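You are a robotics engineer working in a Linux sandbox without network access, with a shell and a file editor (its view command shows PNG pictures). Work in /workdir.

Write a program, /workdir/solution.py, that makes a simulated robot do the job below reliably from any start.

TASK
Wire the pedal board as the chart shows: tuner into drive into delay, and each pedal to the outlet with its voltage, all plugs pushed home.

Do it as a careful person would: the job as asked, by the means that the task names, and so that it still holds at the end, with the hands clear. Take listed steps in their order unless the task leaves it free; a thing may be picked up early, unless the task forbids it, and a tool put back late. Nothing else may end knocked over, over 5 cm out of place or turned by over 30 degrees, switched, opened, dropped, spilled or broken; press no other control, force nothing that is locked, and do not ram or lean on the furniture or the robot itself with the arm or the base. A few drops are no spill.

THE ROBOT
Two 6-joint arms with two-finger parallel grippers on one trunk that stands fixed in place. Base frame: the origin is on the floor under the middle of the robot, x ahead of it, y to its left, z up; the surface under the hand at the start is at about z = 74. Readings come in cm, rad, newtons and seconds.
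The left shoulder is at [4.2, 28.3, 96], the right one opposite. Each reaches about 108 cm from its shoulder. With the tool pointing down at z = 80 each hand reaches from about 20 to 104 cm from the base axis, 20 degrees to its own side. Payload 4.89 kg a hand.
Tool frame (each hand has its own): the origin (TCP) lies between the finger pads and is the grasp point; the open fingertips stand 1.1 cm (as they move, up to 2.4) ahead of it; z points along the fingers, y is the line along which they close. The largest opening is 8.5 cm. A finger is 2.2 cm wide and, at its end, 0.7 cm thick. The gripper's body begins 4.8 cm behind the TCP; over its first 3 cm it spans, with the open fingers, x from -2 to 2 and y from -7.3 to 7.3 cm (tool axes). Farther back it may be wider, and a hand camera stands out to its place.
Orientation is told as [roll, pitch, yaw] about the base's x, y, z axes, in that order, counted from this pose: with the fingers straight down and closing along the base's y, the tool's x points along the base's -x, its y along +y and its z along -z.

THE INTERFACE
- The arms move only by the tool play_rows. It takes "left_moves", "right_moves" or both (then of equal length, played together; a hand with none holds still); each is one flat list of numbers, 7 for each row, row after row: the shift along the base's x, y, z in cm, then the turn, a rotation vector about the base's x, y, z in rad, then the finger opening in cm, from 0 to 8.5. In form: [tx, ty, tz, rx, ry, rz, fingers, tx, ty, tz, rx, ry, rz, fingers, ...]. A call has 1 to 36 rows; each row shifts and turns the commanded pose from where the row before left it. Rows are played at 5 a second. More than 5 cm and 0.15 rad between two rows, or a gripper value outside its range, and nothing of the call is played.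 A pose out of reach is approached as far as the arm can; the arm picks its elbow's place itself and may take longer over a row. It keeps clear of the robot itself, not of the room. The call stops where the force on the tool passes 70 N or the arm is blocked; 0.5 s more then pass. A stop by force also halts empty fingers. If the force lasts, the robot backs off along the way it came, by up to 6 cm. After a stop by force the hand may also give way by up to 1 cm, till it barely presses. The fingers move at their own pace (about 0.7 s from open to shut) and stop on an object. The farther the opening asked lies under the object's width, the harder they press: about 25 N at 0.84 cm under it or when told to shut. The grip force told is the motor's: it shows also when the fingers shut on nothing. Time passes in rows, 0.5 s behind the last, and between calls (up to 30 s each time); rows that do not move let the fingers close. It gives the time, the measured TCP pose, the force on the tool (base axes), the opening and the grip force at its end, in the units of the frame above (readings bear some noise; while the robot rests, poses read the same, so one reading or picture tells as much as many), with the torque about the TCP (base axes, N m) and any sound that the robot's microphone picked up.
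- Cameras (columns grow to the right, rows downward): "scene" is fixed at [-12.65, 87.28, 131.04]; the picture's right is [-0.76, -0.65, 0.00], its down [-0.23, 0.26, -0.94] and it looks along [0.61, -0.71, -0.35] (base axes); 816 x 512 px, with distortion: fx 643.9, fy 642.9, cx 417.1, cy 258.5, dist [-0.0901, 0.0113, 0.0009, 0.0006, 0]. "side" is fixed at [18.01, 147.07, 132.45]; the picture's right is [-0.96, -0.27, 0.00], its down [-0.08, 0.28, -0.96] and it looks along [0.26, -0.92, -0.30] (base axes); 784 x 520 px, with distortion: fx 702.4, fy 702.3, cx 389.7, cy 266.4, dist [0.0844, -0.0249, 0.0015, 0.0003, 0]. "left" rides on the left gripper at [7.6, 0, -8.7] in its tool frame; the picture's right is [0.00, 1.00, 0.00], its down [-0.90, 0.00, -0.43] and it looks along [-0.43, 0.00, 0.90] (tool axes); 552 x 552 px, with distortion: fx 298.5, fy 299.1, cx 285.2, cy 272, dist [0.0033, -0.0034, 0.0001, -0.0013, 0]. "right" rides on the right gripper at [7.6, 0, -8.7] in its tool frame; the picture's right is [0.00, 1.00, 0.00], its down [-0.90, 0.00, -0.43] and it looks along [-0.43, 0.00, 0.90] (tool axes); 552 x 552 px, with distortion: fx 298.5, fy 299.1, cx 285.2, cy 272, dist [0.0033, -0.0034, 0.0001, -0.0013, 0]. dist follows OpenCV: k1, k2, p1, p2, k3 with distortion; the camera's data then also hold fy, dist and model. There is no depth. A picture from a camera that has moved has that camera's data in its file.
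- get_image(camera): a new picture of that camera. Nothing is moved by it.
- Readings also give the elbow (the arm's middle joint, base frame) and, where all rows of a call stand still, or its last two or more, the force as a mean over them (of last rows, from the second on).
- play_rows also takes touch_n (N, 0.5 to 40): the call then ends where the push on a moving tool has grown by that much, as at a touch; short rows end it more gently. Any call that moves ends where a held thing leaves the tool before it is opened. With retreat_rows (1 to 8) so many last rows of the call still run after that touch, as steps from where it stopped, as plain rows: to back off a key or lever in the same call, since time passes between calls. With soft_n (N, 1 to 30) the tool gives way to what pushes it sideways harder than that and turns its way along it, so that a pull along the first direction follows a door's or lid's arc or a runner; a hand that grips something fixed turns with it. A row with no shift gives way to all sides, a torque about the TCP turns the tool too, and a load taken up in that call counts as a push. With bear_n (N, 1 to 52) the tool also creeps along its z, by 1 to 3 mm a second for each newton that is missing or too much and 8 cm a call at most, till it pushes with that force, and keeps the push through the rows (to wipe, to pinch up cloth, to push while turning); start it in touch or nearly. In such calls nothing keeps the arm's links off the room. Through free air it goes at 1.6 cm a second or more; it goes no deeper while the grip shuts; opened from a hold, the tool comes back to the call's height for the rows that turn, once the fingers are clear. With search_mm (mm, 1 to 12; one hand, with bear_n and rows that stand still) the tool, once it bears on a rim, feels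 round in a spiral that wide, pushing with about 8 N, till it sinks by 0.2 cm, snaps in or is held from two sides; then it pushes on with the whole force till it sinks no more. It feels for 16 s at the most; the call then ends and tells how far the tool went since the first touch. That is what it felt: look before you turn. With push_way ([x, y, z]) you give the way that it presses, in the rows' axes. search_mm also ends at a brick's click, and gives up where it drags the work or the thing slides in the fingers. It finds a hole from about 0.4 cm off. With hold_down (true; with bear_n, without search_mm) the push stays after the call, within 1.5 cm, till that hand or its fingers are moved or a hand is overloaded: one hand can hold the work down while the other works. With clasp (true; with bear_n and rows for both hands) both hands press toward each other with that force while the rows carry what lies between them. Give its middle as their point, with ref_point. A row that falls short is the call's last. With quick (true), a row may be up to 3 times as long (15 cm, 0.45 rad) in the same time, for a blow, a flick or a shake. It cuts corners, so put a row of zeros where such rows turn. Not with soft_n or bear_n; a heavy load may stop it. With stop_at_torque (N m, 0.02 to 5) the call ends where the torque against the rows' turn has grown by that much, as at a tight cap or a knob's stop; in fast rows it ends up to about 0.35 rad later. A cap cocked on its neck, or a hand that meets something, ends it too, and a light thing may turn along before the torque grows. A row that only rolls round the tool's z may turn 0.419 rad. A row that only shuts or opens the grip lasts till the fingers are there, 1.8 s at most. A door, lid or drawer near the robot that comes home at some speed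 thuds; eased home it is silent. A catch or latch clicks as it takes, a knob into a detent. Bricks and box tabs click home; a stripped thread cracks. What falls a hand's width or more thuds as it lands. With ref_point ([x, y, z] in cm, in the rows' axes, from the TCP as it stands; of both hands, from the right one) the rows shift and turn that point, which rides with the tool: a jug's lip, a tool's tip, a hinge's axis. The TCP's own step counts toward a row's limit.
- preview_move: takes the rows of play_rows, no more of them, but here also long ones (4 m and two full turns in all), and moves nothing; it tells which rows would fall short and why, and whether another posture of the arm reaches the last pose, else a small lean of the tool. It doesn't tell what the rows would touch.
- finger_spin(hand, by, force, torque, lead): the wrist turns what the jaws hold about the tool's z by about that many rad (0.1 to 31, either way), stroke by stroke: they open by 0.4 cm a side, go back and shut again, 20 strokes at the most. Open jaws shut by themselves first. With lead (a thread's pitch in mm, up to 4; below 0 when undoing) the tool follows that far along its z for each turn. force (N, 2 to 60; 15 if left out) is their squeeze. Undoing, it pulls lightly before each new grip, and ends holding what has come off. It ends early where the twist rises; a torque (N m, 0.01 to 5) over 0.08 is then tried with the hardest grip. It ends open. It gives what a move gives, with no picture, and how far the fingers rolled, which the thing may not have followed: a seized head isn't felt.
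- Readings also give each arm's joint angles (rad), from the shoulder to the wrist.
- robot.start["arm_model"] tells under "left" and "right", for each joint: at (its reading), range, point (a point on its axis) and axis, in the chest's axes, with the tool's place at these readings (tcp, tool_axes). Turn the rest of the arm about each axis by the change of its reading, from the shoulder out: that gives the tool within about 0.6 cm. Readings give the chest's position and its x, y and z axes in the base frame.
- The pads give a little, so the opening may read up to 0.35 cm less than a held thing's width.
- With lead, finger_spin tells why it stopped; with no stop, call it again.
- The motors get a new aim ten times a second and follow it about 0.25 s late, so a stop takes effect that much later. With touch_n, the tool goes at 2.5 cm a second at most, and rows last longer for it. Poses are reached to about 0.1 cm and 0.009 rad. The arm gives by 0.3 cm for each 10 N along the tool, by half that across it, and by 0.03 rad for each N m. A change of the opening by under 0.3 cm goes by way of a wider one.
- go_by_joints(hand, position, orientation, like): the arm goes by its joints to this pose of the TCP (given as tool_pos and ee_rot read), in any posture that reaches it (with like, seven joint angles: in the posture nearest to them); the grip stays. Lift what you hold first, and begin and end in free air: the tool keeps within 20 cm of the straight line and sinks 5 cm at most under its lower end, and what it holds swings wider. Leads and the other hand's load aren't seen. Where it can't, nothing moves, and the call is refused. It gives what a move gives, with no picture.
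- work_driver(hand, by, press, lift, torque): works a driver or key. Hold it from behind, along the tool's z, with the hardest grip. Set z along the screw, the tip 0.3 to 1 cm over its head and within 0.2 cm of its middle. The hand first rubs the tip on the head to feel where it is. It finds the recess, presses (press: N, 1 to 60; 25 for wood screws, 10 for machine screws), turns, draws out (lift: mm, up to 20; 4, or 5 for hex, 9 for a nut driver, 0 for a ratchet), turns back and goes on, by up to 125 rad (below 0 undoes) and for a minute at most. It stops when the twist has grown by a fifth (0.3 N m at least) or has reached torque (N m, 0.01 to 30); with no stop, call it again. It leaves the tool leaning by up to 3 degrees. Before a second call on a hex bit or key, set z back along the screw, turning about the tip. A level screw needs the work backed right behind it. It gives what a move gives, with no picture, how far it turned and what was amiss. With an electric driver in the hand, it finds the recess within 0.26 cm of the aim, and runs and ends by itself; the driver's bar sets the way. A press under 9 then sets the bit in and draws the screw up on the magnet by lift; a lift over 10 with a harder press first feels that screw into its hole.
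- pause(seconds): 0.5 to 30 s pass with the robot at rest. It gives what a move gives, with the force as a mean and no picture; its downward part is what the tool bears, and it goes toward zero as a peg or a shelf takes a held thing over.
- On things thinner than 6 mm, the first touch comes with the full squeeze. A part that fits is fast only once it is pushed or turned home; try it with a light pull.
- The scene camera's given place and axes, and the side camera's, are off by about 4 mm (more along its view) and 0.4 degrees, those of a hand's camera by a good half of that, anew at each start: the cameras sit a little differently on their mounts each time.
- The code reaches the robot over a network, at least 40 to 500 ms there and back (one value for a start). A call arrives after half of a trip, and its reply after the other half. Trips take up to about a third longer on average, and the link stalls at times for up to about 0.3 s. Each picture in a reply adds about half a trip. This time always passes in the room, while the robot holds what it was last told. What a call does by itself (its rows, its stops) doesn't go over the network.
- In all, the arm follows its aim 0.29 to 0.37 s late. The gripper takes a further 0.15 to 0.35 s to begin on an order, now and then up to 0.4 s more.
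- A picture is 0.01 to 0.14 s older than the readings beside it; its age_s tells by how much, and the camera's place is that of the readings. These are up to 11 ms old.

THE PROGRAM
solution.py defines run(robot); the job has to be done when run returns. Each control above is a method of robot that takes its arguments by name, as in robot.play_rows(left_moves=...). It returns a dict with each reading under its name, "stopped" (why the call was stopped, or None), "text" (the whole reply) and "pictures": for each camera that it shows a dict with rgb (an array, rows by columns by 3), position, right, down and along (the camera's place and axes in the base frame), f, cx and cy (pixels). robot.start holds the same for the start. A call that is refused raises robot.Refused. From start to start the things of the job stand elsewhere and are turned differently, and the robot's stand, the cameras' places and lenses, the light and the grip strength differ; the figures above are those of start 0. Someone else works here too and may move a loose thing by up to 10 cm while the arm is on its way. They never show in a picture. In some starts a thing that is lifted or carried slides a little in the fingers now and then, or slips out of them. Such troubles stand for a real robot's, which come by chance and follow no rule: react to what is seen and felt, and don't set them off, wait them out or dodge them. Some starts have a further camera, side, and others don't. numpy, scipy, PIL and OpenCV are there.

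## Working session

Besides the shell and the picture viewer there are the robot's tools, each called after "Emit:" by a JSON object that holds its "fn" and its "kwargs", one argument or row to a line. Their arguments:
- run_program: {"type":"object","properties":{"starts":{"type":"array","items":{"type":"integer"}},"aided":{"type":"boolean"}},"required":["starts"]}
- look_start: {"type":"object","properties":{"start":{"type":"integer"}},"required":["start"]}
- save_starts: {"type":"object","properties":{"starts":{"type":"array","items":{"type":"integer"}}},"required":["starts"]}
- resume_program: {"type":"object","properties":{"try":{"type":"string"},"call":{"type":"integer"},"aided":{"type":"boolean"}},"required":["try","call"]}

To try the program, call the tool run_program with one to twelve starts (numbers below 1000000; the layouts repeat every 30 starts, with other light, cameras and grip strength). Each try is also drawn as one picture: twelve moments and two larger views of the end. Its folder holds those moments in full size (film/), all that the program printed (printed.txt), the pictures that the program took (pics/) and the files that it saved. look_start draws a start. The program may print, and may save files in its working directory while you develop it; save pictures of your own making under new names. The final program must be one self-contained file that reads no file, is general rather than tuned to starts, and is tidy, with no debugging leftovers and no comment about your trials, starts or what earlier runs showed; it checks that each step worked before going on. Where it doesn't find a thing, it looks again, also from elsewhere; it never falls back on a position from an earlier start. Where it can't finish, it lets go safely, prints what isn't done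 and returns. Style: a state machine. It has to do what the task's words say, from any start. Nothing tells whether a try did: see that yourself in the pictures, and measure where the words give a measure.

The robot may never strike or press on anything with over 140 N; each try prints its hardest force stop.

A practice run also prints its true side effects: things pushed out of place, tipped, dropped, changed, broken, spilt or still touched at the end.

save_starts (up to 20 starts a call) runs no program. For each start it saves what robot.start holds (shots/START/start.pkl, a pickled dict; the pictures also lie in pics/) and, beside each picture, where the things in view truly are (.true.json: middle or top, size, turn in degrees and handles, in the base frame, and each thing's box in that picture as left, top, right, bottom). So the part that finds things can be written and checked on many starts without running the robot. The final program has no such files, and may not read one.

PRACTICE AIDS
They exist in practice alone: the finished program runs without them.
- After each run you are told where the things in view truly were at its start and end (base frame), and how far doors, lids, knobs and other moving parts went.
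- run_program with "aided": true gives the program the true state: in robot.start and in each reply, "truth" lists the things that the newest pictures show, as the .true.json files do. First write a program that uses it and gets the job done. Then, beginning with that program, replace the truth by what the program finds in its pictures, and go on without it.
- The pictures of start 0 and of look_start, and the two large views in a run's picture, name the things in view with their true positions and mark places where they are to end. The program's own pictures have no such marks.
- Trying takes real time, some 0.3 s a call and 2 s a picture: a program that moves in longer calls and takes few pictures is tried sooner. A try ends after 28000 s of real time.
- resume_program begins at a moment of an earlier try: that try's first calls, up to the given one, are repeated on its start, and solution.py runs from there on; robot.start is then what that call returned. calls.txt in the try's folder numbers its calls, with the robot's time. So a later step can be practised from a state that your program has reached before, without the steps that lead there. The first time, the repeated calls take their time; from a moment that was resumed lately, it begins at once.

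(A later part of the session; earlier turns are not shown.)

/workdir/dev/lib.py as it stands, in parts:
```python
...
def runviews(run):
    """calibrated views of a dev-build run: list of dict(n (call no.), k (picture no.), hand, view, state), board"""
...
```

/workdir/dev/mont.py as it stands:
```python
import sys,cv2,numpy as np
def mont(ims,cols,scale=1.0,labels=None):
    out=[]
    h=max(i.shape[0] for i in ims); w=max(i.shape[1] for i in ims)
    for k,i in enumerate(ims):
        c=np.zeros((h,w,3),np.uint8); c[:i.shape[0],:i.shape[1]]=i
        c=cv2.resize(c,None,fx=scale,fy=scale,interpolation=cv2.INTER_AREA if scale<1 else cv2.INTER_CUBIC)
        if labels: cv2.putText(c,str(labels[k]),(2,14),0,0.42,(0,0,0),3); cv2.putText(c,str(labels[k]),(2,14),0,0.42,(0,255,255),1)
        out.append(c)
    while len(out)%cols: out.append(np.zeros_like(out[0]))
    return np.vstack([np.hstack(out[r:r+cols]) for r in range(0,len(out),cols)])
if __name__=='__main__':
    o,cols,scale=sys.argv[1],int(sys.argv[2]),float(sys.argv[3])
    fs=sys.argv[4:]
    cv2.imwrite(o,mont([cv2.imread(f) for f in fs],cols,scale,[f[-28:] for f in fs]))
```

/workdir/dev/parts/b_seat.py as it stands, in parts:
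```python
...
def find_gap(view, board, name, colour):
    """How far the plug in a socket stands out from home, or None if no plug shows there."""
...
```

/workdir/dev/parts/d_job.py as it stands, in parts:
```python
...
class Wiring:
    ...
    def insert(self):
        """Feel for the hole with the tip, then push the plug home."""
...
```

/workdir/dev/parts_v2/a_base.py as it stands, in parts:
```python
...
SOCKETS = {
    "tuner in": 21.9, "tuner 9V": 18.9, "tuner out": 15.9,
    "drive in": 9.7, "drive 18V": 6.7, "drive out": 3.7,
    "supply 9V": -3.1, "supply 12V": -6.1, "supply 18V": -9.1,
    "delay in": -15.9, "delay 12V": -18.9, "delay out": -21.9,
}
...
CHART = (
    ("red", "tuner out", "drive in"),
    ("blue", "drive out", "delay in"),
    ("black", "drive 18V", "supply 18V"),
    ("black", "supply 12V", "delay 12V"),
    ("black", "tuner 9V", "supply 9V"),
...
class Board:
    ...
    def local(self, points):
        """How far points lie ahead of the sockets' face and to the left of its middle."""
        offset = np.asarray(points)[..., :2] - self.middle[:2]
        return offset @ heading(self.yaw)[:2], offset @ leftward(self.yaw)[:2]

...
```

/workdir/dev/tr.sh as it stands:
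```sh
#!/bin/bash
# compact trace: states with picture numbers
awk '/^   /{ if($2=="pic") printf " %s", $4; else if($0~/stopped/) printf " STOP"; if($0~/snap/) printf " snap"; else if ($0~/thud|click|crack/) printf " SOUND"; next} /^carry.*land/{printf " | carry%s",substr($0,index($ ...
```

Emit:
{"fn": "run_program", "kwargs": {
  "starts": [30,31,33,35,40,44]
}}

```text
start 30: the program ran to its end; ended at 1035 s after 430 calls; force stops 0; side effects: none; picture: runs/019_start30/film.png
truly, at the start (base frame, cm): red patch lead middle [49.1, 3.3, 74.3]; jack plug middle [59.0, 11.4, 74.7], turned -73.0 degrees; jack plug middle [61.9, 2.2, 74.7], turned -73.0 degrees; blue patch lead middle [47.7, -23.5, 74.3]; jack plug middle [59.8, -19.3, 74.7], turned -92.0 degrees; jack plug middle [59.3, -28.9, 74.7], turned -92.0 degrees; power lead middle [56.1, 24.9, 74.2]; power plug middle [65.8, 31.8, 74.6], turned -78.0 degrees; power plug middle [67.7, 22.4, 74.6], turned -78.0 degrees; power lead middle [52.3, -9.5, 74.2]; power plug middle [62.6, -3.5, 74.6], turned -84.0 degrees; power plug middle [63.6, -13.1, 74.6], turned -84.0 degrees; power lead middle [50.8, -44.8, 74.2]; power plug middle [56.4, -34.3, 74.6], turned -52.0 degrees; power plug middle [62.3, -41.9, 74.6], turned -52.0 degrees
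truly, at the end (base frame, cm): red patch lead middle [59.0, 4.8, 75.7]; jack plug middle [70.7, 8.0, 77.4], turned -90.0 degrees; jack plug middle [70.7, 1.8, 77.4], turned -90.0 degrees; blue patch lead middle [59.9, -13.9, 75.7]; jack plug middle [70.7, -4.2, 77.4], turned -90.0 degrees; jack plug middle [70.7, -23.8, 77.4], turned -90.0 degrees; power lead middle [60.4, -0.1, 76.4]; power plug middle [70.1, 11.0, 77.4], turned -90.0 degrees; power plug middle [70.1, -11.0, 77.4], turned -90.0 degrees; power lead middle [59.7, -9.9, 75.9]; power plug middle [70.1, -17.0, 77.3], turned 90.0 degrees; power plug middle [70.1, -1.2, 77.4], turned -90.0 degrees; power lead middle [63.0, -21.6, 76.3]; power plug middle [70.1, -26.8, 77.5], turned -90.0 degrees; power plug middle [70.1, -14.0, 77.4], turned -90.0 degrees
All ten plugs are home.
1034.6 {'verify': 14, 'press': 8, 'regrip': 1, 'set_down': 1, 'lay_out': 5, 'put_back': 1, 'uncover': 1, 'tow': 1, 'unplug': 1}

start 31: the program ran to its end; ended at 901 s after 383 calls; force stops 0; side effects: none; picture: runs/019_start31/film.png
truly, at the start (base frame, cm): red patch lead middle [50.2, 16.0, 74.3]; jack plug middle [62.1, 20.8, 74.7], turned -90.0 degrees; jack plug middle [62.1, 11.1, 74.7], turned -90.0 degrees; blue patch lead middle [53.0, -0.9, 74.4]; jack plug middle [65.1, 3.0, 74.7], turned -94.0 degrees; jack plug middle [64.4, -6.7, 74.7], turned -94.0 degrees; power lead middle [55.4, 31.0, 74.2]; power plug middle [63.2, 40.0, 74.6], turned -65.0 degrees; power plug middle [67.3, 31.3, 74.6], turned -65.0 degrees; power lead middle [49.5, -5.8, 74.2]; power plug middle [60.4, -1.0, 74.6], turned -89.0 degrees; power plug middle [60.3, -10.6, 74.6], turned -90.0 degrees;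 power lead middle [53.8, -32.1, 74.2]; power plug middle [60.2, -22.1, 74.6], turned -56.0 degrees; power plug middle [65.5, -30.1, 74.6], turned -56.0 degrees
truly, at the end (base frame, cm): red patch lead middle [59.0, 14.8, 75.7]; jack plug middle [70.7, 18.0, 77.4], turned -90.0 degrees; jack plug middle [70.7, 11.8, 77.4], turned -90.0 degrees; blue patch lead middle [59.8, -4.1, 75.7]; jack plug middle [70.7, 5.8, 77.4], turned -90.0 degrees; jack plug middle [70.7, -13.8, 77.4], turned -91.0 degrees; power lead middle [60.4, 9.9, 76.2]; power plug middle [70.1, 21.0, 77.4], turned -90.0 degrees; power plug middle [70.1, -1.0, 77.4], turned -90.0 degrees; power lead middle [59.8, 1.0, 76.0]; power plug middle [70.1, -7.0, 77.4], turned 90.0 degrees; power plug middle [70.1, 8.8, 77.4], turned 90.0 degrees; power lead middle [59.4, -9.7, 77.0]; power plug middle [70.1, -16.8, 77.4], turned -90.0 degrees; power plug middle [70.1, -4.0, 77.4], turned 90.0 degrees
All ten plugs are home.
900.8 {'verify': 10, 'press': 6, 'regrip': 2, 'set_down': 2, 'lay_out': 5, 'put_back': 1, 'unplug': 1}

start 33: the program ran to its end; ended at 991 s after 428 calls; force stops 0; side effects: none; picture: runs/019_start33/film.png
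truly, at the start (base frame, cm): red patch lead middle [50.2, 10.8, 74.4]; jack plug middle [63.0, 11.8, 74.7], turned -108.0 degrees; jack plug middle [60.0, 2.7, 74.7], turned -105.0 degrees; blue patch lead middle [52.4, -16.8, 74.3]; jack plug middle [62.1, -8.4, 74.7], turned -71.0 degrees; jack plug middle [65.2, -17.5, 74.7], turned -71.0 degrees; power lead middle [62.2, 40.9, 74.2]; power plug middle [73.9, 42.6, 74.6], turned -106.0 degrees; power plug middle [71.3, 33.3, 74.6], turned -106.0 degrees; power lead middle [50.8, 1.1, 74.2]; power plug middle [61.2, 6.9, 74.6], turned -87.0 degrees; power plug middle [62.1, -2.7, 74.6], turned -85.0 degrees; power lead middle [64.0, -29.0, 74.2]; power plug middle [75.9, -28.4, 74.6], turned -111.0 degrees; power plug middle [72.5, -37.3, 74.6], turned -111.0 degrees
truly, at the end (base frame, cm): red patch lead middle [59.0, 14.8, 75.7]; jack plug middle [70.7, 18.0, 77.4], turned -90.0 degrees; jack plug middle [70.7, 11.8, 77.4], turned -90.0 degrees; blue patch lead middle [59.9, -3.8, 75.7]; jack plug middle [70.7, 5.8, 77.4], turned -90.0 degrees; jack plug middle [70.7, -13.8, 77.4], turned -90.0 degrees; power lead middle [60.4, 9.6, 76.3]; power plug middle [70.1, 21.0, 77.4], turned -90.0 degrees; power plug middle [70.1, -1.0, 77.4], turned -90.0 degrees; power lead middle [59.8, 0.1, 75.8]; power plug middle [70.1, -7.0, 77.4], turned 90.0 degrees; power plug middle [70.1, 8.8, 77.4], turned -90.0 degrees; power lead middle [59.5, -10.9, 76.2]; power plug middle [70.1, -16.8, 77.4], turned 90.0 degrees; power plug middle [70.1, -4.0, 77.4], turned -90.0 degrees
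All ten plugs are home.
990.8 {'verify': 12, 'press': 7, 'regrip': 2, 'set_down': 2, 'lay_out': 5, 'unplug': 1, 'uncover': 1, 'tow': 1, 'put_back': 1}

start 35: the program ran to its end; ended at 989 s after 429 calls; force stops 0; side effects: none; picture: runs/019_start35/film.png
truly, at the start (base frame, cm): red patch lead middle [49.2, 10.4, 74.3]; jack plug middle [61.8, 12.2, 74.7], turned -103.0 degrees; jack plug middle [59.6, 2.9, 74.7], turned -103.0 degrees; blue patch lead middle [55.1, -8.1, 74.4]; jack plug middle [67.9, -7.9, 74.7], turned -110.0 degrees; jack plug middle [64.5, -16.9, 74.7], turned -111.0 degrees; power lead middle [60.0, 36.0, 74.2]; power plug middle [71.9, 35.8, 74.6], turned -115.0 degrees; power plug middle [67.8, 27.1, 74.6], turned -115.0 degrees; power lead middle [58.2, -7.7, 74.2]; power plug middle [69.0, -2.6, 74.6], turned -89.0 degrees; power plug middle [69.2, -12.2, 74.6], turned -89.0 degrees; power lead middle [50.1, -27.0, 74.2]; power plug middle [61.6, -24.2, 74.6], turned -100.0 degrees; power plug middle [59.9, -33.6, 74.6], turned -100.0 degrees
truly, at the end (base frame, cm): red patch lead middle [64.0, 15.0, 75.7]; jack plug middle [75.7, 18.0, 77.4], turned -90.0 degrees; jack plug middle [75.7, 11.8, 77.4], turned -90.0 degrees; blue patch lead middle [64.9, -3.7, 75.6]; jack plug middle [75.7, 5.8, 77.4], turned -90.0 degrees; jack plug middle [75.7, -13.8, 77.4], turned -91.0 degrees; power lead middle [65.4, 9.9, 76.2]; power plug middle [75.1, 21.0, 77.4], turned -90.0 degrees; power plug middle [75.0, -1.0, 77.5], turned -90.0 degrees; power lead middle [64.7, 1.0, 75.5]; power plug middle [75.1, 8.8, 77.3], turned -90.0 degrees; power plug middle [75.1, -7.0, 77.4], turned -90.0 degrees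; power lead middle [64.5, -10.0, 75.7]; power plug middle [75.1, -4.0, 77.4], turned -90.0 degrees; power plug middle [75.1, -16.8, 77.4], turned -90.0 degrees
All ten plugs are home.
989.2 {'verify': 11, 'press': 7, 'regrip': 2, 'set_down': 2, 'put_back': 2, 'lay_out': 5, 'unplug': 1, 'uncover': 1, 'tow': 1}

start 40: the program ran to its end; ended at 1316 s after 593 calls; force stops 0; side effects: none; picture: runs/019_start40/film.png
truly, at the start (base frame, cm): red patch lead middle [46.9, 12.0, 74.4]; jack plug middle [56.6, 21.0, 74.7], turned -68.0 degrees; jack plug middle [59.5, 11.2, 74.7], turned -69.0 degrees; blue patch lead middle [41.8, -0.7, 74.1]; jack plug middle [54.3, 1.9, 74.7], turned -100.0 degrees; jack plug middle [52.7, -7.4, 74.7], turned -100.0 degrees; power lead middle [56.3, 23.7, 74.2]; power plug middle [67.3, 28.3, 74.6], turned -91.0 degrees; power plug middle [67.1, 18.7, 74.6], turned -91.0 degrees; power lead middle [52.5, 4.4, 74.2]; power plug middle [64.2, 6.1, 74.6], turned -105.0 degrees; power plug middle [61.7, -3.1, 74.6], turned -105.0 degrees; power lead middle [54.1, -13.3, 74.2]; power plug middle [66.5, -13.6, 74.6], turned -121.0 degrees; power plug middle [61.5, -21.8, 74.6], turned -121.0 degrees
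truly, at the end (base frame, cm): red patch lead middle [62.5, 18.0, 78.9]; jack plug middle [70.7, 18.0, 77.4], turned -90.0 degrees; jack plug middle [70.7, 11.8, 77.4], turned -91.0 degrees; blue patch lead middle [59.9, -3.8, 75.7]; jack plug middle [70.7, 5.8, 77.4], turned -90.0 degrees; jack plug middle [70.7, -13.8, 77.4], turned -90.0 degrees; power lead middle [62.1, 12.7, 78.3]; power plug middle [70.1, -1.0, 77.4], turned -90.0 degrees; power plug middle [70.1, 21.0, 77.3], turned 90.0 degrees; power lead middle [59.8, 0.7, 75.5]; power plug middle [70.1, 8.8, 77.4], turned -90.0 degrees; power plug middle [70.1, -7.0, 77.4], turned -90.0 degrees; power lead middle [59.6, -11.3, 75.5]; power plug middle [70.1, -4.0, 77.4], turned -90.0 degrees; power plug middle [70.0, -16.8, 77.3], turned -90.0 degrees
All ten plugs are home.
1315.7 {'regrip': 2, 'set_down': 4, 'put_back': 2, 'verify': 20, 'press': 11, 'pluck': 1, 'lay_out': 5, 'uncover': 1, 'tow': 1, 'unplug': 1}

start 44: the program ran to its end; ended at 1053 s after 448 calls; force stops 0; side effects: none; picture: runs/019_start44/film.png
truly, at the start (base frame, cm): red patch lead middle [53.5, 6.8, 74.4]; jack plug middle [65.7, 10.6, 74.7], turned -95.0 degrees; jack plug middle [64.9, 1.1, 74.7], turned -95.0 degrees; blue patch lead middle [62.2, -17.2, 74.3]; jack plug middle [71.7, -8.6, 74.7], turned -70.0 degrees; jack plug middle [75.0, -17.7, 74.7], turned -70.0 degrees; power lead middle [65.0, 35.2, 74.2]; power plug middle [76.9, 35.4, 74.6], turned -113.0 degrees; power plug middle [73.2, 26.5, 74.6], turned -113.0 degrees; power lead middle [58.1, 2.5, 74.2]; power plug middle [69.2, 6.6, 74.6], turned -93.0 degrees; power plug middle [68.7, -3.0, 74.6], turned -93.0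 degrees; power lead middle [59.6, -31.7, 74.2]; power plug middle [70.3, -26.6, 74.6], turned -89.0 degrees; power plug middle [70.5, -36.2, 74.6], turned -89.0 degrees
truly, at the end (base frame, cm): red patch lead middle [70.1, 12.9, 76.5]; jack plug middle [80.7, 18.0, 77.4], turned -90.0 degrees; jack plug middle [80.7, 11.8, 77.4], turned -90.0 degrees; blue patch lead middle [69.8, -3.9, 76.0]; jack plug middle [80.7, 5.8, 77.4], turned -90.0 degrees; jack plug middle [80.7, -13.8, 77.4], turned -90.0 degrees; power lead middle [70.4, 9.8, 76.4]; power plug middle [80.1, 21.0, 77.4], turned -90.0 degrees; power plug middle [80.1, -1.0, 77.4], turned -90.0 degrees; power lead middle [70.0, -0.2, 75.8]; power plug middle [80.1, -7.0, 77.4], turned 90.0 degrees; power plug middle [80.1, 8.8, 77.4], turned -90.0 degrees; power lead middle [69.5, -10.2, 75.7]; power plug middle [80.1, -4.0, 77.4], turned -90.0 degrees; power plug middle [80.1, -16.8, 77.4], turned -90.0 degrees
All ten plugs are home.
1052.6 {'regrip': 3, 'set_down': 3, 'uncover': 2, 'tow': 2, 'put_back': 3, 'verify': 10, 'press': 6, 'lay_out': 6, 'unplug': 1}
```

```bash
cd /workdir; for s in 40 44; do echo == $s; dev/tr.sh 019_start$s | cut -c1-620; done
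```

```text
== 40
 | find_board t=0  #1 #2 | find_sockets t=1.6  #3 | measure_sockets t=4.5  #4 #5 #6 #7 #8 #9 #10 #11
choose t=30.1  #12 | inspect  drive in red [60.2 11.5] yaw 0.36 sc 0.96 sure 1.0 #13 | grasp | ## SAB tilt drive in | ## pitch 0.28 | carry #14 | insert seat -0.10 drop 2.09 | regrip | set_down STOP | put_back STOP
choose t=83.5  #15 | inspect  tuner out red [57.2 24. ] yaw 0.71 sc 0.92 sure 1.0 #16 | grasp | carry #17 | insert seat -0.07 drop 1.86 | ## SAB half tuner out STOP | release | verify t=113.5 tuner out red [57.3 24.1] yaw 0.70 sc 0.99 sure 1.0 #18 #19 | press t=116.8 tuner out red [69.8 18. ] yaw -0.00 sc 0.99 sure 1.0 snap | release | ## tuner out: home
choose t=131.3  #20 | inspect  drive in red [62.3 12.3] yaw 0.24 sc 0.79 sure 3.3 #21 | grasp | carry #22 | insert seat -0.03 drop 1.79 snap | release | ## drive in: home
choose t=163.4  #23 | inspect  drive out blue [55. 1.8] yaw -0.17 sc 0.99 sure 1.0 #24 | grasp | ## SAB tiltblind drive out | ## pitch 0.28 | carry #25 | ## hidden [-0.72  0.72] | insert seat 0.00 drop 1.89 | regrip | set_down STOP
choose t=203.4  #26 | inspect  drive out blue [62.2 1.9] yaw -0.47 sc 0.90 sure 1.0 #27 | grasp | carry #28 | insert seat 0.02 drop 1.81 snap | release | ## drive out: home
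choose t=235.0  #29 | inspect  delay in blue [53.6 -8.6] yaw -0.85 sc 1.01 sure 4.9 #30 | pluck | set_down
choose t=266.7  #31 | inspect  delay in blue [ 59.7 -16.2] yaw -0.71 sc 0.92 sure 4.9 #32 | grasp | carry #33 | insert seat 0.02 drop 1.79 | ## SAB deaf delay in snap | release | verify t=312.3 delay in blue [ 59.7 -16.1] yaw -0.71 sc 0.98 sure 4.9 #34 | press t=314.1 delay in blue [ 71.5 -13.8] yaw -0.00 sc 0.98 sure 4.9 | release | verify t=339.7 delay in blue [ 71.5 -13.8] yaw -0.00 sc 0.98 sure 4.9 #35 | ## delay in: home
choose t=341.4  #36 | inspect  supply 18V black [63.1 -3.6] yaw -0.27 sc 1.03 sure 1.0 #37 | grasp | lay_out | carry land [47.5 11. ] #38 | insert seat 0.00 drop 1.97 | ## SAB deaf supply 18V snap | release | verify t=444.2 supply 18V black [63.1 -3.6] yaw -0.27 sc 1.05 sure 1.0 #39 | press t=445.8 supply 18V black [71.4 -7. ] yaw -0.00 sc 1.05 sure 1.0 | release | verify t=470.6 supply 18V black [71.4 -7. ] yaw -0.00 sc 1.05 sure 1.0 #40 | ## supply 18V: home
choose t=472.4  #41 #42 #43 #44 #45 #46 #47 #48 | inspect  drive 18V black [48.8 10. ] yaw 1.28 sc 1.02 sure 0.9 #49 | grasp | carry | set_down STOP
choose t=547.3  #50 | inspect  drive 18V black [62.2 9.4] yaw 0.33 sc 0.98 sure 3.3 #51 | grasp | carry #52 | insert seat 0.06 drop 1.92 | ## SAB half drive 18V | release | verify t=577.0 drive 18V black [62.4  9.4] yaw 0.35 sc 1.02 sure 3.3 #53 #54 | press t=580.4 drive 18V black [70.9  8.8] yaw -0.00 sc 1.02 sure 3.3 snap | release | ## drive 18V: home
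choose t=593.9  #55 #56 | inspect  delay 12V black [ 62.7 -22.7] yaw -0.54 sc 1.00 sure 1.0 #57 | grasp | lay_out | ## SAB drophang supply 12V SOUND | put_back
choose t=640.5  #58 | inspect  supply 12V black [ 58.8 -21.7] yaw 1.77 sc 1.02 sure 1.0 #59 | uncover | tow #60 STOP
choose t=670.1  #61 | inspect  delay 12V black [ 57.8 -23.8] yaw 1.19 sc 1.04 sure 1.0 #62 | grasp | lay_out | carry land [ 59.5 -36. ] #63 | insert seat -0.07 drop 1.98 snap | release | ## supply 12V: home
choose t=752.9  #64 | inspect  delay 12V black [ 58.6 -32. ] yaw -1.22 sc 1.02 sure 3.6 #65 | grasp | ## SAB tiltblind delay 12V | ## pitch 0.28 | carry #66 | ## hidden [-0.12  0.18] | insert seat 0.00 drop 1.98 snap | release | ## delay 12V: home
choose t=792.5  #67 #68 | inspect  tuner 9V black [68.6 28.3] yaw 0.00 sc 0.98 sure 1.0 #69 | grasp | lay_out | carry land [59.5 31. ] #70 | insert seat 0.00 drop 1.99 snap | release | ## SAB tug supply 9V | ## supply 9V: home
choose t=877.9  | ## SAB unplug tuner 9V | unplug t=877.9  | lay_out | carry land [47.5 18. ] #71 | insert seat 0.05 drop 1.81 snap | release | ## supply 9V: home
choose t=966.7  | check t=966.7  #72 #73 #74 | verify t=975.6 delay 12V black [ 71.5 -16.8] yaw -0.00 sc 0.00 sure 1.0 #75 #76 | press t=981.2 delay 12V black [ 71.4 -16.8] yaw -0.00 sc 0.00 sure 1.0 STOP | release | verify t=1007.9 delay 12V black [ 71.4 -16.8] yaw -0.00 sc 0.00 sure 1.0 #77 | ## delay 12V: home
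choose t=1009.5  #78 | inspect  tuner 9V black [47.3 18.1] yaw 1.42 sc 1.02 sure 4.7 #79 | grasp | carry #80 | insert seat 0.11 drop 1.92 snap | release | ## tuner 9V: home
choose t=1047.1  | check t=1047.1  #81 #82 #83 #84 | verify t=1057.7 supply 18V black [71.5 -7. ] yaw -0.00 sc 0.00 sure 1.0 #85 | press t=1061.1 supply 18V black [71.4 -7. ] yaw -0.00 sc 0.00 sure 1.0 | release | verify t=1088.1 supply 18V black [71.4 -7. ] yaw -0.00 sc 0.00 sure 1.0 #86 | ## supply 18V: home
choose t=1089.7  | check t=1089.7  #87 #88 #89 #90 | verify t=1101.8 supply 9V black [71.5 -1. ] yaw -0.00 sc 0.00 sure 1.0 #91 | press t=1104.7 supply 9V black [71.4 -1. ] yaw -0.00 sc 0.00 sure 1.0 | release | verify t=1131.2 supply 9V black [71.4 -1. ] yaw -0.00 sc 0.00 sure 1.0 #92 | ## supply 9V: home
choose t=1132.9  | check t=1132.9  #93 #94 #95 #96 | verify t=1143.3 delay 12V black [ 71.5 -16.8] yaw -0.00 sc 0.00 sure 1.0 #97 | press t=1147.1 delay 12V black [ 71.4 -16.8] yaw -0.00 sc 0.00 sure 1.0 | release | verify t=1173.5 delay 12V black [ 71.4 -16.8] yaw -0.00 sc 0.00 sure 1.0 #98 | ## delay 12V: home
choose t=1175.1  | check t=1175.1  #99 #100 #101 #102 | verify t=1185.8 tuner 9V black [71.5 21. ] yaw -0.00 sc 0.00 sure 1.0 #103 | press t=1187.9 tuner 9V black [71.4 21. ] yaw -0.00 sc 0.00 sure 1.0 STOP | release | verify t=1214.8 tuner 9V black [71.4 21. ] yaw -0.00 sc 0.00 sure 1.0 #104 | ## tuner 9V: home
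choose t=1216.5  | check t=1216.5  #105 #106 #107 #108 | verify t=1228.4 tuner 9V black [71.5 21. ] yaw -0.00 sc 0.00 sure 1.0 #109 | press t=1229.7 tuner 9V black [71.5 21. ] yaw -0.00 sc 0.00 sure 1.0 STOP | release | verify t=1255.3 tuner 9V black [71.5 21. ] yaw -0.00 sc 0.00 sure 1.0 #110 | ## tuner 9V: home
choose t=1256.9  | check t=1256.9  #111 #112 #113 #114 | verify t=1268.5 supply 18V black [71.5 -7. ] yaw -0.00 sc 0.00 sure 1.0 #115 | press t=1271.9 supply 18V black [71.5 -7. ] yaw -0.00 sc 0.00 sure 1.0 | release | verify t=1300.2 supply 18V black [71.5 -7. ] yaw -0.00 sc 0.00 sure 1.0 #116 | ## supply 18V: home
choose t=1301.9  | check t=1301.9  #117 #118 #119 #120 | finish t=1312.2  | ## All ten plugs are home.
== 44
 | find_board t=0  #1 #2 | find_sockets t=1.3  #3 | measure_sockets t=4.0  #4 #5 #6 #7 #8 #9 #10 #11
choose t=29.9  #12 | inspect  tuner out red [66.5 10.5] yaw -0.09 sc 0.99 sure 1.0 #13 | grasp | ## SAB tilt tuner out | ## pitch -0.25 | carry #14 | regrip | set_down
choose t=65.8  #15 | inspect  tuner out red [72.5 17.8] yaw -0.01 sc 0.89 sure 1.0 #16 | grasp | carry #17 | insert seat -0.04 drop 1.72 snap | release | ## tuner out: home
choose t=96.0  #18 | inspect  drive in red [65.8 0.3] yaw -0.88 sc 0.98 sure 4.9 #19 | uncover | tow #20
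choose t=123.7  #21 | inspect  drive in red [66.5 1. ] yaw -0.85 sc 0.99 sure 4.9 #22 | grasp | ## SAB tiltblind drive in | ## pitch 0.28 | carry #23 | ## hidden [-0.63  0.6 ] | insert seat 0.00 drop 2.08 | regrip | set_down STOP | put_back STOP
choose t=178.8  #24 | inspect  drive in red [69. 0.6] yaw -0.42 sc 0.77 sure 3.3 #25 | grasp | carry #26 | insert seat -0.10 drop 1.87 snap | release | ## drive in: home
choose t=211.3  #27 | inspect  drive out blue [72.6 -8.5] yaw 0.33 sc 0.89 sure 1.0 #28 | grasp | carry #29 | insert seat -0.06 drop 1.86 | ## SAB half drive out STOP | release | verify t=244.8 drive out blue [72.5 -8.3] yaw 0.35 sc 0.95 sure 1.0 #30 #31 | press t=247.9 drive out blue [79.7  5.8] yaw -0.00 sc 0.95 sure 1.0 snap | release | ## drive out: home
choose t=261.4  #32 | inspect  delay in blue [ 74.9 -17.4] yaw -0.73 sc 0.83 sure 4.6 #33 | grasp | carry #34 | insert seat -0.04 drop 1.76 | ## SAB deaf delay in snap | release | verify t=308.4 delay in blue [ 74.7 -17.4] yaw -0.74 sc 0.90 sure 4.6 #35 | press t=309.9 delay in blue [ 81.4 -13.8] yaw -0.00 sc 0.90 sure 4.6 | release | verify t=337.9 delay in blue [ 81.4 -13.8] yaw -0.00 sc 0.90 sure 4.6 #36 | ## delay in: home
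choose t=339.5  #37 | inspect  supply 18V black [70.3 -3.1] yaw -0.06 sc 1.03 sure 1.0 #38 | grasp | lay_out STOP | put_back
choose t=373.1  #39 | inspect  supply 18V black [70.2 -3.2] yaw -0.06 sc 1.05 sure 1.0 #40 | grasp | lay_out | carry land [ 61.4 -14.2] #41 | insert seat 0.02 drop 1.94 snap | release | ## SAB tug drive 18V | ## drive 18V: home
choose t=458.7  #42 | inspect  supply 18V black [ 63.6 -14.8] yaw -1.16 sc 1.05 sure 3.9 #43 | grasp | carry #44 | insert seat -0.16 drop 1.94 | ## SAB deaf supply 18V snap | release | verify t=500.6 supply 18V black [ 63.5 -14.8] yaw -1.16 sc 1.05 sure 3.9 #45 | press t=502.1 supply 18V black [81.5 -7. ] yaw -0.00 sc 1.05 sure 3.9 | release | verify t=525.2 supply 18V black [81.5 -7. ] yaw -0.00 sc 1.05 sure 3.9 #46 | ## supply 18V: home
choose t=526.9  #47 | inspect  supply 12V black [ 71.8 -26.6] yaw 0.03 sc 1.03 sure 1.0 #48 | grasp | lay_out | ## SAB drophang supply 12V SOUND | put_back
choose t=568.3  #49 | inspect  supply 12V black [ 68.8 -26.7] yaw -1.10 sc 1.04 sure 1.0 #50 | uncover | tow #51
choose t=591.2  #52 | inspect  delay 12V black [ 70.5 -26.8] yaw -1.50 sc 1.03 sure 1.0 #53 | grasp | lay_out | carry land [ 68.4 -33. ] #54 | insert seat -0.13 drop 1.94 snap | release | ## supply 12V: home
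choose t=671.8  #55 | inspect  delay 12V black [ 69.2 -30.7] yaw -1.16 sc 1.04 sure 3.8 #56 | grasp | ## SAB tiltblind delay 12V | ## pitch 0.28 | carry #57 | ## hidden [0.   0.24] | insert seat 0.00 drop 2.08 | regrip | set_down
choose t=714.7  #58 | inspect  delay 12V black [ 72.5 -17.4] yaw -0.26 sc 1.03 sure 3.9 #59 | grasp | carry #60 | insert seat -0.07 drop 1.88 snap | release | ## delay 12V: home
choose t=743.3  #61 | inspect  supply 9V black [74.6 25.8] yaw -0.38 sc 0.97 sure 1.0 #62 | grasp | lay_out | carry land [69.5 31. ] #63 | insert seat -0.13 drop 1.91 | ## SAB half supply 9V | release | verify t=821.1 supply 9V black [74.6 25.9] yaw -0.39 sc 1.04 sure 1.0 #64 #65 | press t=824.2 supply 9V black [81. -1.] yaw -0.00 sc 1.04 sure 1.0 snap | release | ## supply 9V: home
choose t=840.5  | ## SAB unplug tuner 9V | unplug t=840.5  | lay_out | carry land [57.5 17. ] #66 | insert seat -0.04 drop 1.81 snap | release | ## supply 9V: home
choose t=924.3  | check t=924.3  #67 #68 #69 | verify t=932.0 tuner out red [81.5 18. ] yaw -0.00 sc 0.00 sure 1.0 #70 | press t=934.5 tuner out red [81.4 18. ] yaw -0.00 sc 0.00 sure 1.0 | release | verify t=962.3 tuner out red [81.4 18. ] yaw -0.00 sc 0.00 sure 1.0 #71 | ## tuner out: home
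choose t=963.8  #72 | inspect  tuner 9V black [58.3 15.9] yaw 1.31 sc 1.03 sure 4.8 #73 | grasp | carry #74 | insert seat 0.03 drop 1.94 snap | release | ## tuner 9V: home
choose t=999.2  | check t=999.2  #75 #76 #77 #78 | verify t=1011.5 drive 18V black [81.5  8.8] yaw -0.00 sc 0.00 sure 1.0 #79 | press t=1013.9 drive 18V black [81.5  8.8] yaw -0.00 sc 0.00 sure 1.0 | release | verify t=1038.3 drive 18V black [81.5  8.8] yaw -0.00 sc 0.00 sure 1.0 #80 | ## drive 18V: home
choose t=1039.8  | check t=1039.8  #81 #82 #83 #84 | finish t=1050.1  | ## All ten plugs are home.
```

```bash
cd /workdir; sed -n '/^grasp/,/^choose t=83.5/p' runs/019_start40/trace.txt | head -32 | cut -c1-200; awk '/^press t=(981|1061|1187|1229)/{p=1} /^verify/{p=0} p' runs/019_start40/trace.txt | cut -c1-160; sed -n '/^lay_out t=35/,/^choose/p' runs/019_start44/trace.txt | head -12 | cut -c1-200
```

```text
grasp t=38.3 drive in red [60.3 11.5] yaw 0.36 sc 0.99 sure 1.0
   26 l [58.69, 10.76, 82.97] 0.36 F[0.12, 0.03, -0.23] w2.1  
   27 l [58.58, 10.82, 76.42] 0.36 F[0.09, -0.26, 0.37] w2.1  
## SAB tilt drive in
## pitch 0.28
   28 l [58.98, 11.03, 76.63] 0.36 F[-0.5, 0.3, -0.3] w2.1  
   29 l [59.0, 11.05, 76.62] 0.36 F[-0.7, 0.9, 2.6] w1.4  
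   30 l [58.53, 10.81, 80.52] 0.36 F[-0.1, -0.1, -0.4] w1.4  
carry t=50.5 drive in red [60.3 11.5] yaw 0.36 sc 0.99 sure 1.0
   31 l [57.12, 11.8, 81.92] 0.00 F[-0.5, -0.9, 0.1] w1.4  
   32 pic left #14 
insert t=52.8 drive in red [60.3 11.5] yaw 0.36 sc 0.99 sure 1.0 seat -0.10 drop 2.09
   33 l [65.37, 11.9, 79.3] 0.00 F[1.5, 0.3, -1.1] w1.4  
   34 l [66.8, 11.72, 79.38] 0.00 F[-8.5, 0.38, 0.08] w1.4  
   35 l [70.17, 11.76, 79.51] 0.00 F[-7.77, -0.39, 2.82] w1.36  
   36 l [70.4, 11.71, 79.47] 0.00 F[-10.39, 0.85, 3.1] w1.36  
   37 l [70.41, 11.71, 79.47] 0.00 F[-19.21, 1.48, 5.83] w1.36  
   38 l [70.41, 11.71, 79.48] 0.00 F[-28.24, 4.06, 7.63] w1.36  
   39 l [70.06, 11.76, 79.5] 0.00 F[0.74, 0.22, 1.64] w1.36  
   40 l [65.15, 11.81, 79.57] 0.00 F[1.4, -0.1, 1.2] w1.36  
regrip t=69.2 drive in red [60.3 11.5] yaw 0.36 sc 0.99 sure 1.0
set_down t=69.2 drive in red [60.3 11.5] yaw 0.36 sc 0.99 sure 1.0
   41 l [65.08, 11.79, 82.03] 0.00 F[0.3, 0.2, 0.8] w1.36  
   42 l [60.65, 11.72, 78.98] 0.00 F[0.9, 0.1, 4.4] w1.36  stopped in row 6 (left hand): the force on the tool changed by as much as was asked; the commanded pose now lies on the row's line, as far al
put_back t=75.8 drive in red [60.3 11.5] yaw 0.36 sc 0.99 sure 1.0
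   43 l [60.64, 11.72, 78.98] 0.00 F[0.46, 0.1, 2.91] w1.36  
   44 l [58.52, 10.89, 78.83] 0.36 F[-0.5, 0.9, 3.5] w1.36  stopped in row 6 (left hand): the force on the tool changed by as much as was asked; the commanded pose now lies on the row's line, as far a
   45 l [58.44, 10.82, 78.65] 0.36 F[0.02, 0.17, 1.06] w2.57  
   46 l [58.57, 10.8, 83.96] 0.36 F[0.2, -0.1, -0.5] w2.57  
choose t=83.5 
grasp t=89.1 tuner out red [57.3 24.1] yaw 0.70 sc 0.99 sure 1.0
   51 l [55.81, 22.68, 83.03] 0.69 F[0.29, -0.22, -0.4] w2.1  
press t=981.2 delay 12V black [ 71.4 -16.8] yaw -0.00 sc 0.00 sure 1.0
   385 r [69.75, -16.81, 87.01] -0.00 F[0.4, -0.8, 0.2] w8.53  
   386 r [69.77, -16.71, 83.03] 0.00 F[0.34, 0.12, -0.29] w1.86  
   387 r [69.7, -16.86, 79.03] 0.00 F[-0.08, 0.26, 0.08] w1.86  
   388 r [69.69, -16.84, 79.04] 0.01 F[0.6, 1.0, 0.3] w1.18  
   389 r [69.81, -16.8, 79.08] 0.00 F[-20.3, -0.95, 2.98] w1.18  stopped in row 5 (right hand): the force on the tool changed by as much as was asked; the comma
   390 r [69.83, -16.79, 79.09] 0.00 F[-9.8, -2.51, 2.46] w1.18  
   391 r [69.85, -16.79, 79.1] 0.00 F[-18.48, -2.29, 6.2] w1.18  
   392 r [70.04, -16.81, 79.02] 0.00 F[-22.11, -4.08, 6.01] w1.18  
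   393 r [70.29, -16.82, 78.97] 0.00 F[-22.22, -2.52, 4.58] w1.18  
   394 r [70.17, -16.82, 78.87] 0.00 F[5.52, 1.15, -0.03] w1.18  
   395 r [70.21, -16.81, 78.9] 0.00 F[-12.56, -1.47, 0.01] w1.18  
   396 r [70.22, -16.81, 78.91] 0.00 F[-19.19, -2.89, 0.33] w1.18  
   397 r [70.38, -16.81, 78.95] 0.00 F[-25.52, -3.43, 2.32] w1.18  
release t=1003.4 delay 12V black [ 71.4 -16.8] yaw -0.00 sc 0.00 sure 1.0
   398 r [70.36, -16.81, 78.94] 0.00 F[-7.35, -1.12, -0.07] w1.18  
   399 r [70.36, -16.82, 78.94] 0.00 F[-0.17, 0.14, -0.12] w1.92  
   400 r [70.53, -16.85, 84.07] 0.00 F[-0.3, 0.6, 0.3] w1.92  
press t=1061.1 supply 18V black [71.4 -7. ] yaw -0.00 sc 0.00 sure 1.0
   428 l [51.61, 46.02, 101.68] -0.01 F[-0.4, 0.2, -0.8] w8.52 | r [69.68, -6.97, 86.97] 0.00 F[0.1, -0.1, 0.2] w8.52  
   429 r [69.66, -7.02, 82.91] 0.00 F[0.02, -0.17, -0.38] w1.86  
   430 r [69.89, -7.09, 79.08] -0.00 F[-0.01, -0.01, 0.22] w1.86  
   431 r [69.89, -7.04, 79.09] 0.00 F[-0.5, 2.6, -0.5] w1.16  
   432 r [69.93, -7.02, 79.11] 0.00 F[-19.91, -0.7, 3.13] w1.16  
   433 r [70.15, -7.01, 79.07] 0.00 F[-22.43, -0.85, 2.81] w1.16  
   434 r [70.37, -7.02, 79.05] 0.00 F[-24.5, -1.18, 2.43] w1.16  
   435 r [70.37, -7.02, 79.05] 0.00 F[-35.75, -2.37, 5.03] w1.16  
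   436 r [70.24, -7.04, 78.99] 0.00 F[5.58, 3.72, -0.22] w1.16  
   437 r [70.36, -7.01, 79.01] 0.00 F[-7.19, 0.62, 0.15] w1.16  
   438 r [70.39, -7.01, 79.03] 0.00 F[-17.24, 0.86, 1.59] w1.16  
   439 r [70.4, -7.0, 79.03] 0.00 F[-27.79, -2.85, 3.35] w1.16  
release t=1083.4 supply 18V black [71.4 -7. ] yaw -0.00 sc 0.00 sure 1.0
   440 r [70.38, -7.0, 79.02] 0.00 F[-7.16, -0.09, -0.04] w1.16  
   441 r [70.37, -7.0, 79.02] 0.00 F[-0.15, 0.01, 0.12] w1.94  
   442 r [70.72, -7.03, 83.92] 0.00 F[0.3, -0.4, 0.0] w1.94  
press t=1187.9 tuner 9V black [71.4 21. ] yaw -0.00 sc 0.00 sure 1.0
   510 l [69.86, 21.04, 86.97] 0.00 F[-0.1, 0.3, 0.3] w8.52  
   511 l [70.0, 21.08, 83.02] 0.00 F[0.07, 0.02, -0.21] w1.82  
   512 l [69.66, 20.98, 79.16] -0.00 F[0.14, -0.25, -0.34] w1.82  
   513 l [69.66, 20.97, 79.17] -0.00 F[0.7, 0.1, 0.9] w1.14  
   514 l [69.78, 20.97, 79.17] -0.00 F[-21.65, 0.32, 3.72] w1.12  stopped in row 5 (left hand): the force on the tool changed by as much as was asked; the comma
   515 l [69.79, 20.97, 79.18] -0.00 F[-6.78, 0.03, 1.35] w1.12  
   516 l [69.81, 20.96, 79.19] -0.00 F[-14.75, 1.69, 3.75] w1.12  
   517 l [69.95, 20.97, 79.17] -0.00 F[-22.01, 2.26, 4.78] w1.12  
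   518 l [70.25, 20.98, 79.1] -0.00 F[-23.78, 2.02, 5.12] w1.12  
   519 l [69.97, 20.97, 79.02] -0.00 F[6.47, 0.24, -0.2] w1.12  
   520 l [70.15, 20.98, 79.03] -0.00 F[-10.2, 1.44, 0.29] w1.12  
   521 l [70.17, 20.97, 79.05] -0.00 F[-17.67, 2.93, 2.65] w1.12  
   522 l [70.32, 20.98, 79.04] -0.00 F[-23.53, 2.21, 3.23] w1.12  
   523 l [70.41, 20.99, 79.05] -0.00 F[-34.8, 2.52, 5.62] w1.12  
release t=1210.2 tuner 9V black [71.4 21. ] yaw -0.00 sc 0.00 sure 1.0
   524 l [70.37, 21.0, 79.03] -0.00 F[-6.72, -0.52, -0.05] w1.12  
   525 l [70.37, 21.0, 79.03] -0.00 F[0.25, 0.19, 0.25] w1.92  
   526 l [70.52, 21.04, 84.13] -0.00 F[0.2, 0.1, 0.1] w1.92  
press t=1229.7 tuner 9V black [71.5 21. ] yaw -0.00 sc 0.00 sure 1.0
   539 l [69.94, 20.96, 86.65] 0.00 F[-0.1, 0.0, 0.6] w8.53  
   540 l [69.89, 20.92, 82.8] 0.00 F[0.22, 0.12, -0.15] w1.87  
   541 l [69.73, 20.96, 79.26] 0.00 F[0.18, 0.29, 0.02] w1.87  
   542 l [69.72, 20.97, 79.27] 0.00 F[-1.0, 1.0, 0.0] w1.16  
   543 l [69.77, 20.97, 79.32] 0.00 F[-20.77, 2.42, 4.62] w1.11  stopped in row 5 (left hand): the force on the tool changed by as much as was asked; the comman
   544 l [69.78, 20.97, 79.33] 0.00 F[-8.62, 2.29, 2.0] w1.11  
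   545 l [69.8, 20.97, 79.34] 0.00 F[-17.08, 1.57, 4.06] w1.11  
   546 l [69.97, 20.97, 79.28] 0.00 F[-22.72, 2.68, 3.78] w1.11  
   547 l [70.25, 20.98, 79.22] 0.00 F[-23.31, 2.26, 5.1] w1.11  
   548 l [70.09, 20.96, 79.15] 0.00 F[5.47, -0.09, -0.12] w1.11  
   549 l [70.18, 20.98, 79.17] 0.00 F[-14.0, 2.46, 5.19] w1.11  
   550 l [70.2, 20.98, 79.18] 0.00 F[-21.52, 2.69, 7.47] w1.11  
   551 l [70.41, 20.97, 79.11] 0.00 F[-27.28, 3.55, 6.54] w1.11  
release t=1250.8 tuner 9V black [71.5 21. ] yaw -0.00 sc 0.00 sure 1.0
   552 l [70.41, 20.97, 79.11] 0.00 F[-9.55, 2.45, 3.9] w1.11  
   553 l [70.4, 20.98, 79.11] 0.00 F[-0.09, 0.19, 0.02] w1.91  
   554 l [70.53, 20.95, 83.98] 0.00 F[-0.7, 0.0, 0.2] w1.91  
lay_out t=355.9 supply 18V black [70.2 -3. ] yaw -0.04 sc 1.05 sure 1.0
   186 r [68.71, -2.98, 88.86] -0.04 F[4.1, 0.7, -3.7] w1.16  stopped in row 7 (right hand): the force on the tool changed by as much as was asked; the commanded pose now lies on the row's line, as fa
put_back t=362.6 drive 18V black [70.2 -3. ] yaw -0.04 sc 1.05 sure 1.0
   187 r [68.66, -3.03, 88.81] -0.04 F[3.95, 0.64, -4.3] w1.16  
   188 r [68.41, -2.87, 78.49] -0.04 F[0.6, 0.8, 0.2] w1.16  
   189 r [68.61, -3.07, 76.6] -0.05 F[-0.3, 0.1, 2.0] w1.16  
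   190 r [68.59, -3.07, 76.5] -0.05 F[-0.4, -0.6, -0.3] w2.24  
   191 r [68.63, -3.04, 83.98] -0.05 F[-0.8, -0.4, -0.4] w2.24  
choose t=373.1 
```

```bash
cd /workdir; cat > dev/t26.py <<'E'
import sys; sys.path.insert(0,'/workdir/dev')
from lib import *
colours={n:l[0] for l in CHART for n in l[1:]}
for r in sys.argv[1:]:
    V,b=runviews(r); print(r,np.round(b.middle,2))
    for v in V:
        if v['state'] in('check','verify'):
            a=b.local(np.array(v['reading'][v['hand']+'_tool_pos']))[1]
            g={n:find_gap(v['view'],b,n,c) for n,c in colours.items() if a-4.5<SOCKETS[n]<a+7}
            print('  ',v['k'],v['state'],v['hand'],{n:None if x is None else round(x,2) for n,x in g.items()})
E
python3 dev/t26.py 019_start40 | sed 's/np.float64//g' | tail -42
```

```text
   76 verify right {'delay in': (0.0), 'delay 12V': (0.17)}
   77 verify right {'delay in': (0.0), 'supply 18V': (0.05), 'delay 12V': (0.08)}
   81 check right {'delay in': (0.0), 'supply 18V': (0.05), 'delay 12V': (0.08)}
   82 check right {'drive out': (0.0), 'supply 12V': (-0.04), 'supply 9V': (0.02)}
   83 check left {'tuner out': (0.0), 'drive in': (0.0), 'drive 18V': (-0.01)}
   84 check left {'tuner 9V': (0.05)}
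   85 verify left {'supply 18V': (0.02), 'supply 12V': (-0.04), 'supply 9V': (0.05)}
   86 verify right {'supply 18V': (-0.01), 'supply 12V': (-0.04), 'supply 9V': (0.02)}
   87 check right {'delay in': (-0.03), 'supply 18V': (0.02), 'delay 12V': (0.02)}
   88 check right {'drive out': (0.0), 'supply 12V': (-0.01), 'supply 9V': (0.05)}
   89 check left {'tuner out': (0.0), 'drive in': (0.0), 'drive 18V': (-0.07)}
   90 check left {'tuner 9V': (0.05)}
   91 verify left {'drive out': (0.03), 'drive 18V': (0.02), 'supply 9V': (0.02)}
   92 verify right {'drive out': (0.0), 'drive 18V': (-0.01), 'supply 9V': (0.02)}
   93 check right {'delay in': (0.0), 'supply 18V': (0.02), 'delay 12V': (0.05)}
   94 check right {'drive out': (0.0), 'supply 12V': (-0.01), 'supply 9V': (0.02)}
   95 check left {'tuner out': (0.0), 'drive in': (0.0), 'drive 18V': (-0.04)}
   96 check left {'tuner 9V': (0.02)}
   97 verify right {'delay in': (0.03), 'supply 18V': (0.05), 'delay 12V': (0.08)}
   98 verify right {'delay in': (0.0), 'supply 18V': (0.02), 'delay 12V': (0.05)}
   99 check right {'delay in': (0.0), 'supply 18V': (0.02), 'delay 12V': (0.02)}
   100 check right {'drive out': (0.0), 'supply 12V': (-0.01), 'supply 9V': (-0.01)}
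   101 check left {'tuner out': (0.0), 'drive in': (0.0), 'drive 18V': (-0.04)}
   102 check left {'tuner 9V': (0.05)}
   103 verify left {'tuner 9V': (0.05)}
   104 verify left {'tuner 9V': (0.02)}
   105 check right {'delay in': (-0.06), 'supply 18V': (-0.04), 'delay 12V': (-0.01)}
   106 check right {'drive out': (0.0), 'supply 12V': (-0.04), 'supply 9V': (-0.01)}
   107 check left {'tuner out': (0.0), 'drive in': (0.0), 'drive 18V': (-0.01)}
   108 check left {'tuner 9V': (0.05)}
   109 verify left {'tuner 9V': (0.02)}
   110 verify left {'tuner 9V': (-0.01)}
   111 check right {'delay in': (0.0), 'supply 18V': (0.05), 'delay 12V': (0.05)}
   112 check right {'drive out': (0.0), 'supply 12V': (-0.04), 'supply 9V': (-0.01)}
   113 check left {'tuner out': (0.0), 'drive in': (0.0), 'drive 18V': (-0.01)}
   114 check left {'tuner 9V': (0.02)}
   115 verify left {'supply 18V': (-0.01), 'supply 12V': (-0.04), 'supply 9V': (-0.01)}
   116 verify right {'supply 18V': (0.02), 'supply 12V': (-0.01), 'supply 9V': (0.02)}
   117 check right {'delay in': (0.0), 'supply 18V': (0.05), 'delay 12V': (0.05)}
   118 check right {'drive out': (0.0), 'supply 12V': (-0.01), 'supply 9V': (0.02)}
   119 check left {'tuner out': (0.0), 'drive in': (0.0), 'drive 18V': (-0.01)}
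   120 check left {'tuner 9V': (0.02)}
```

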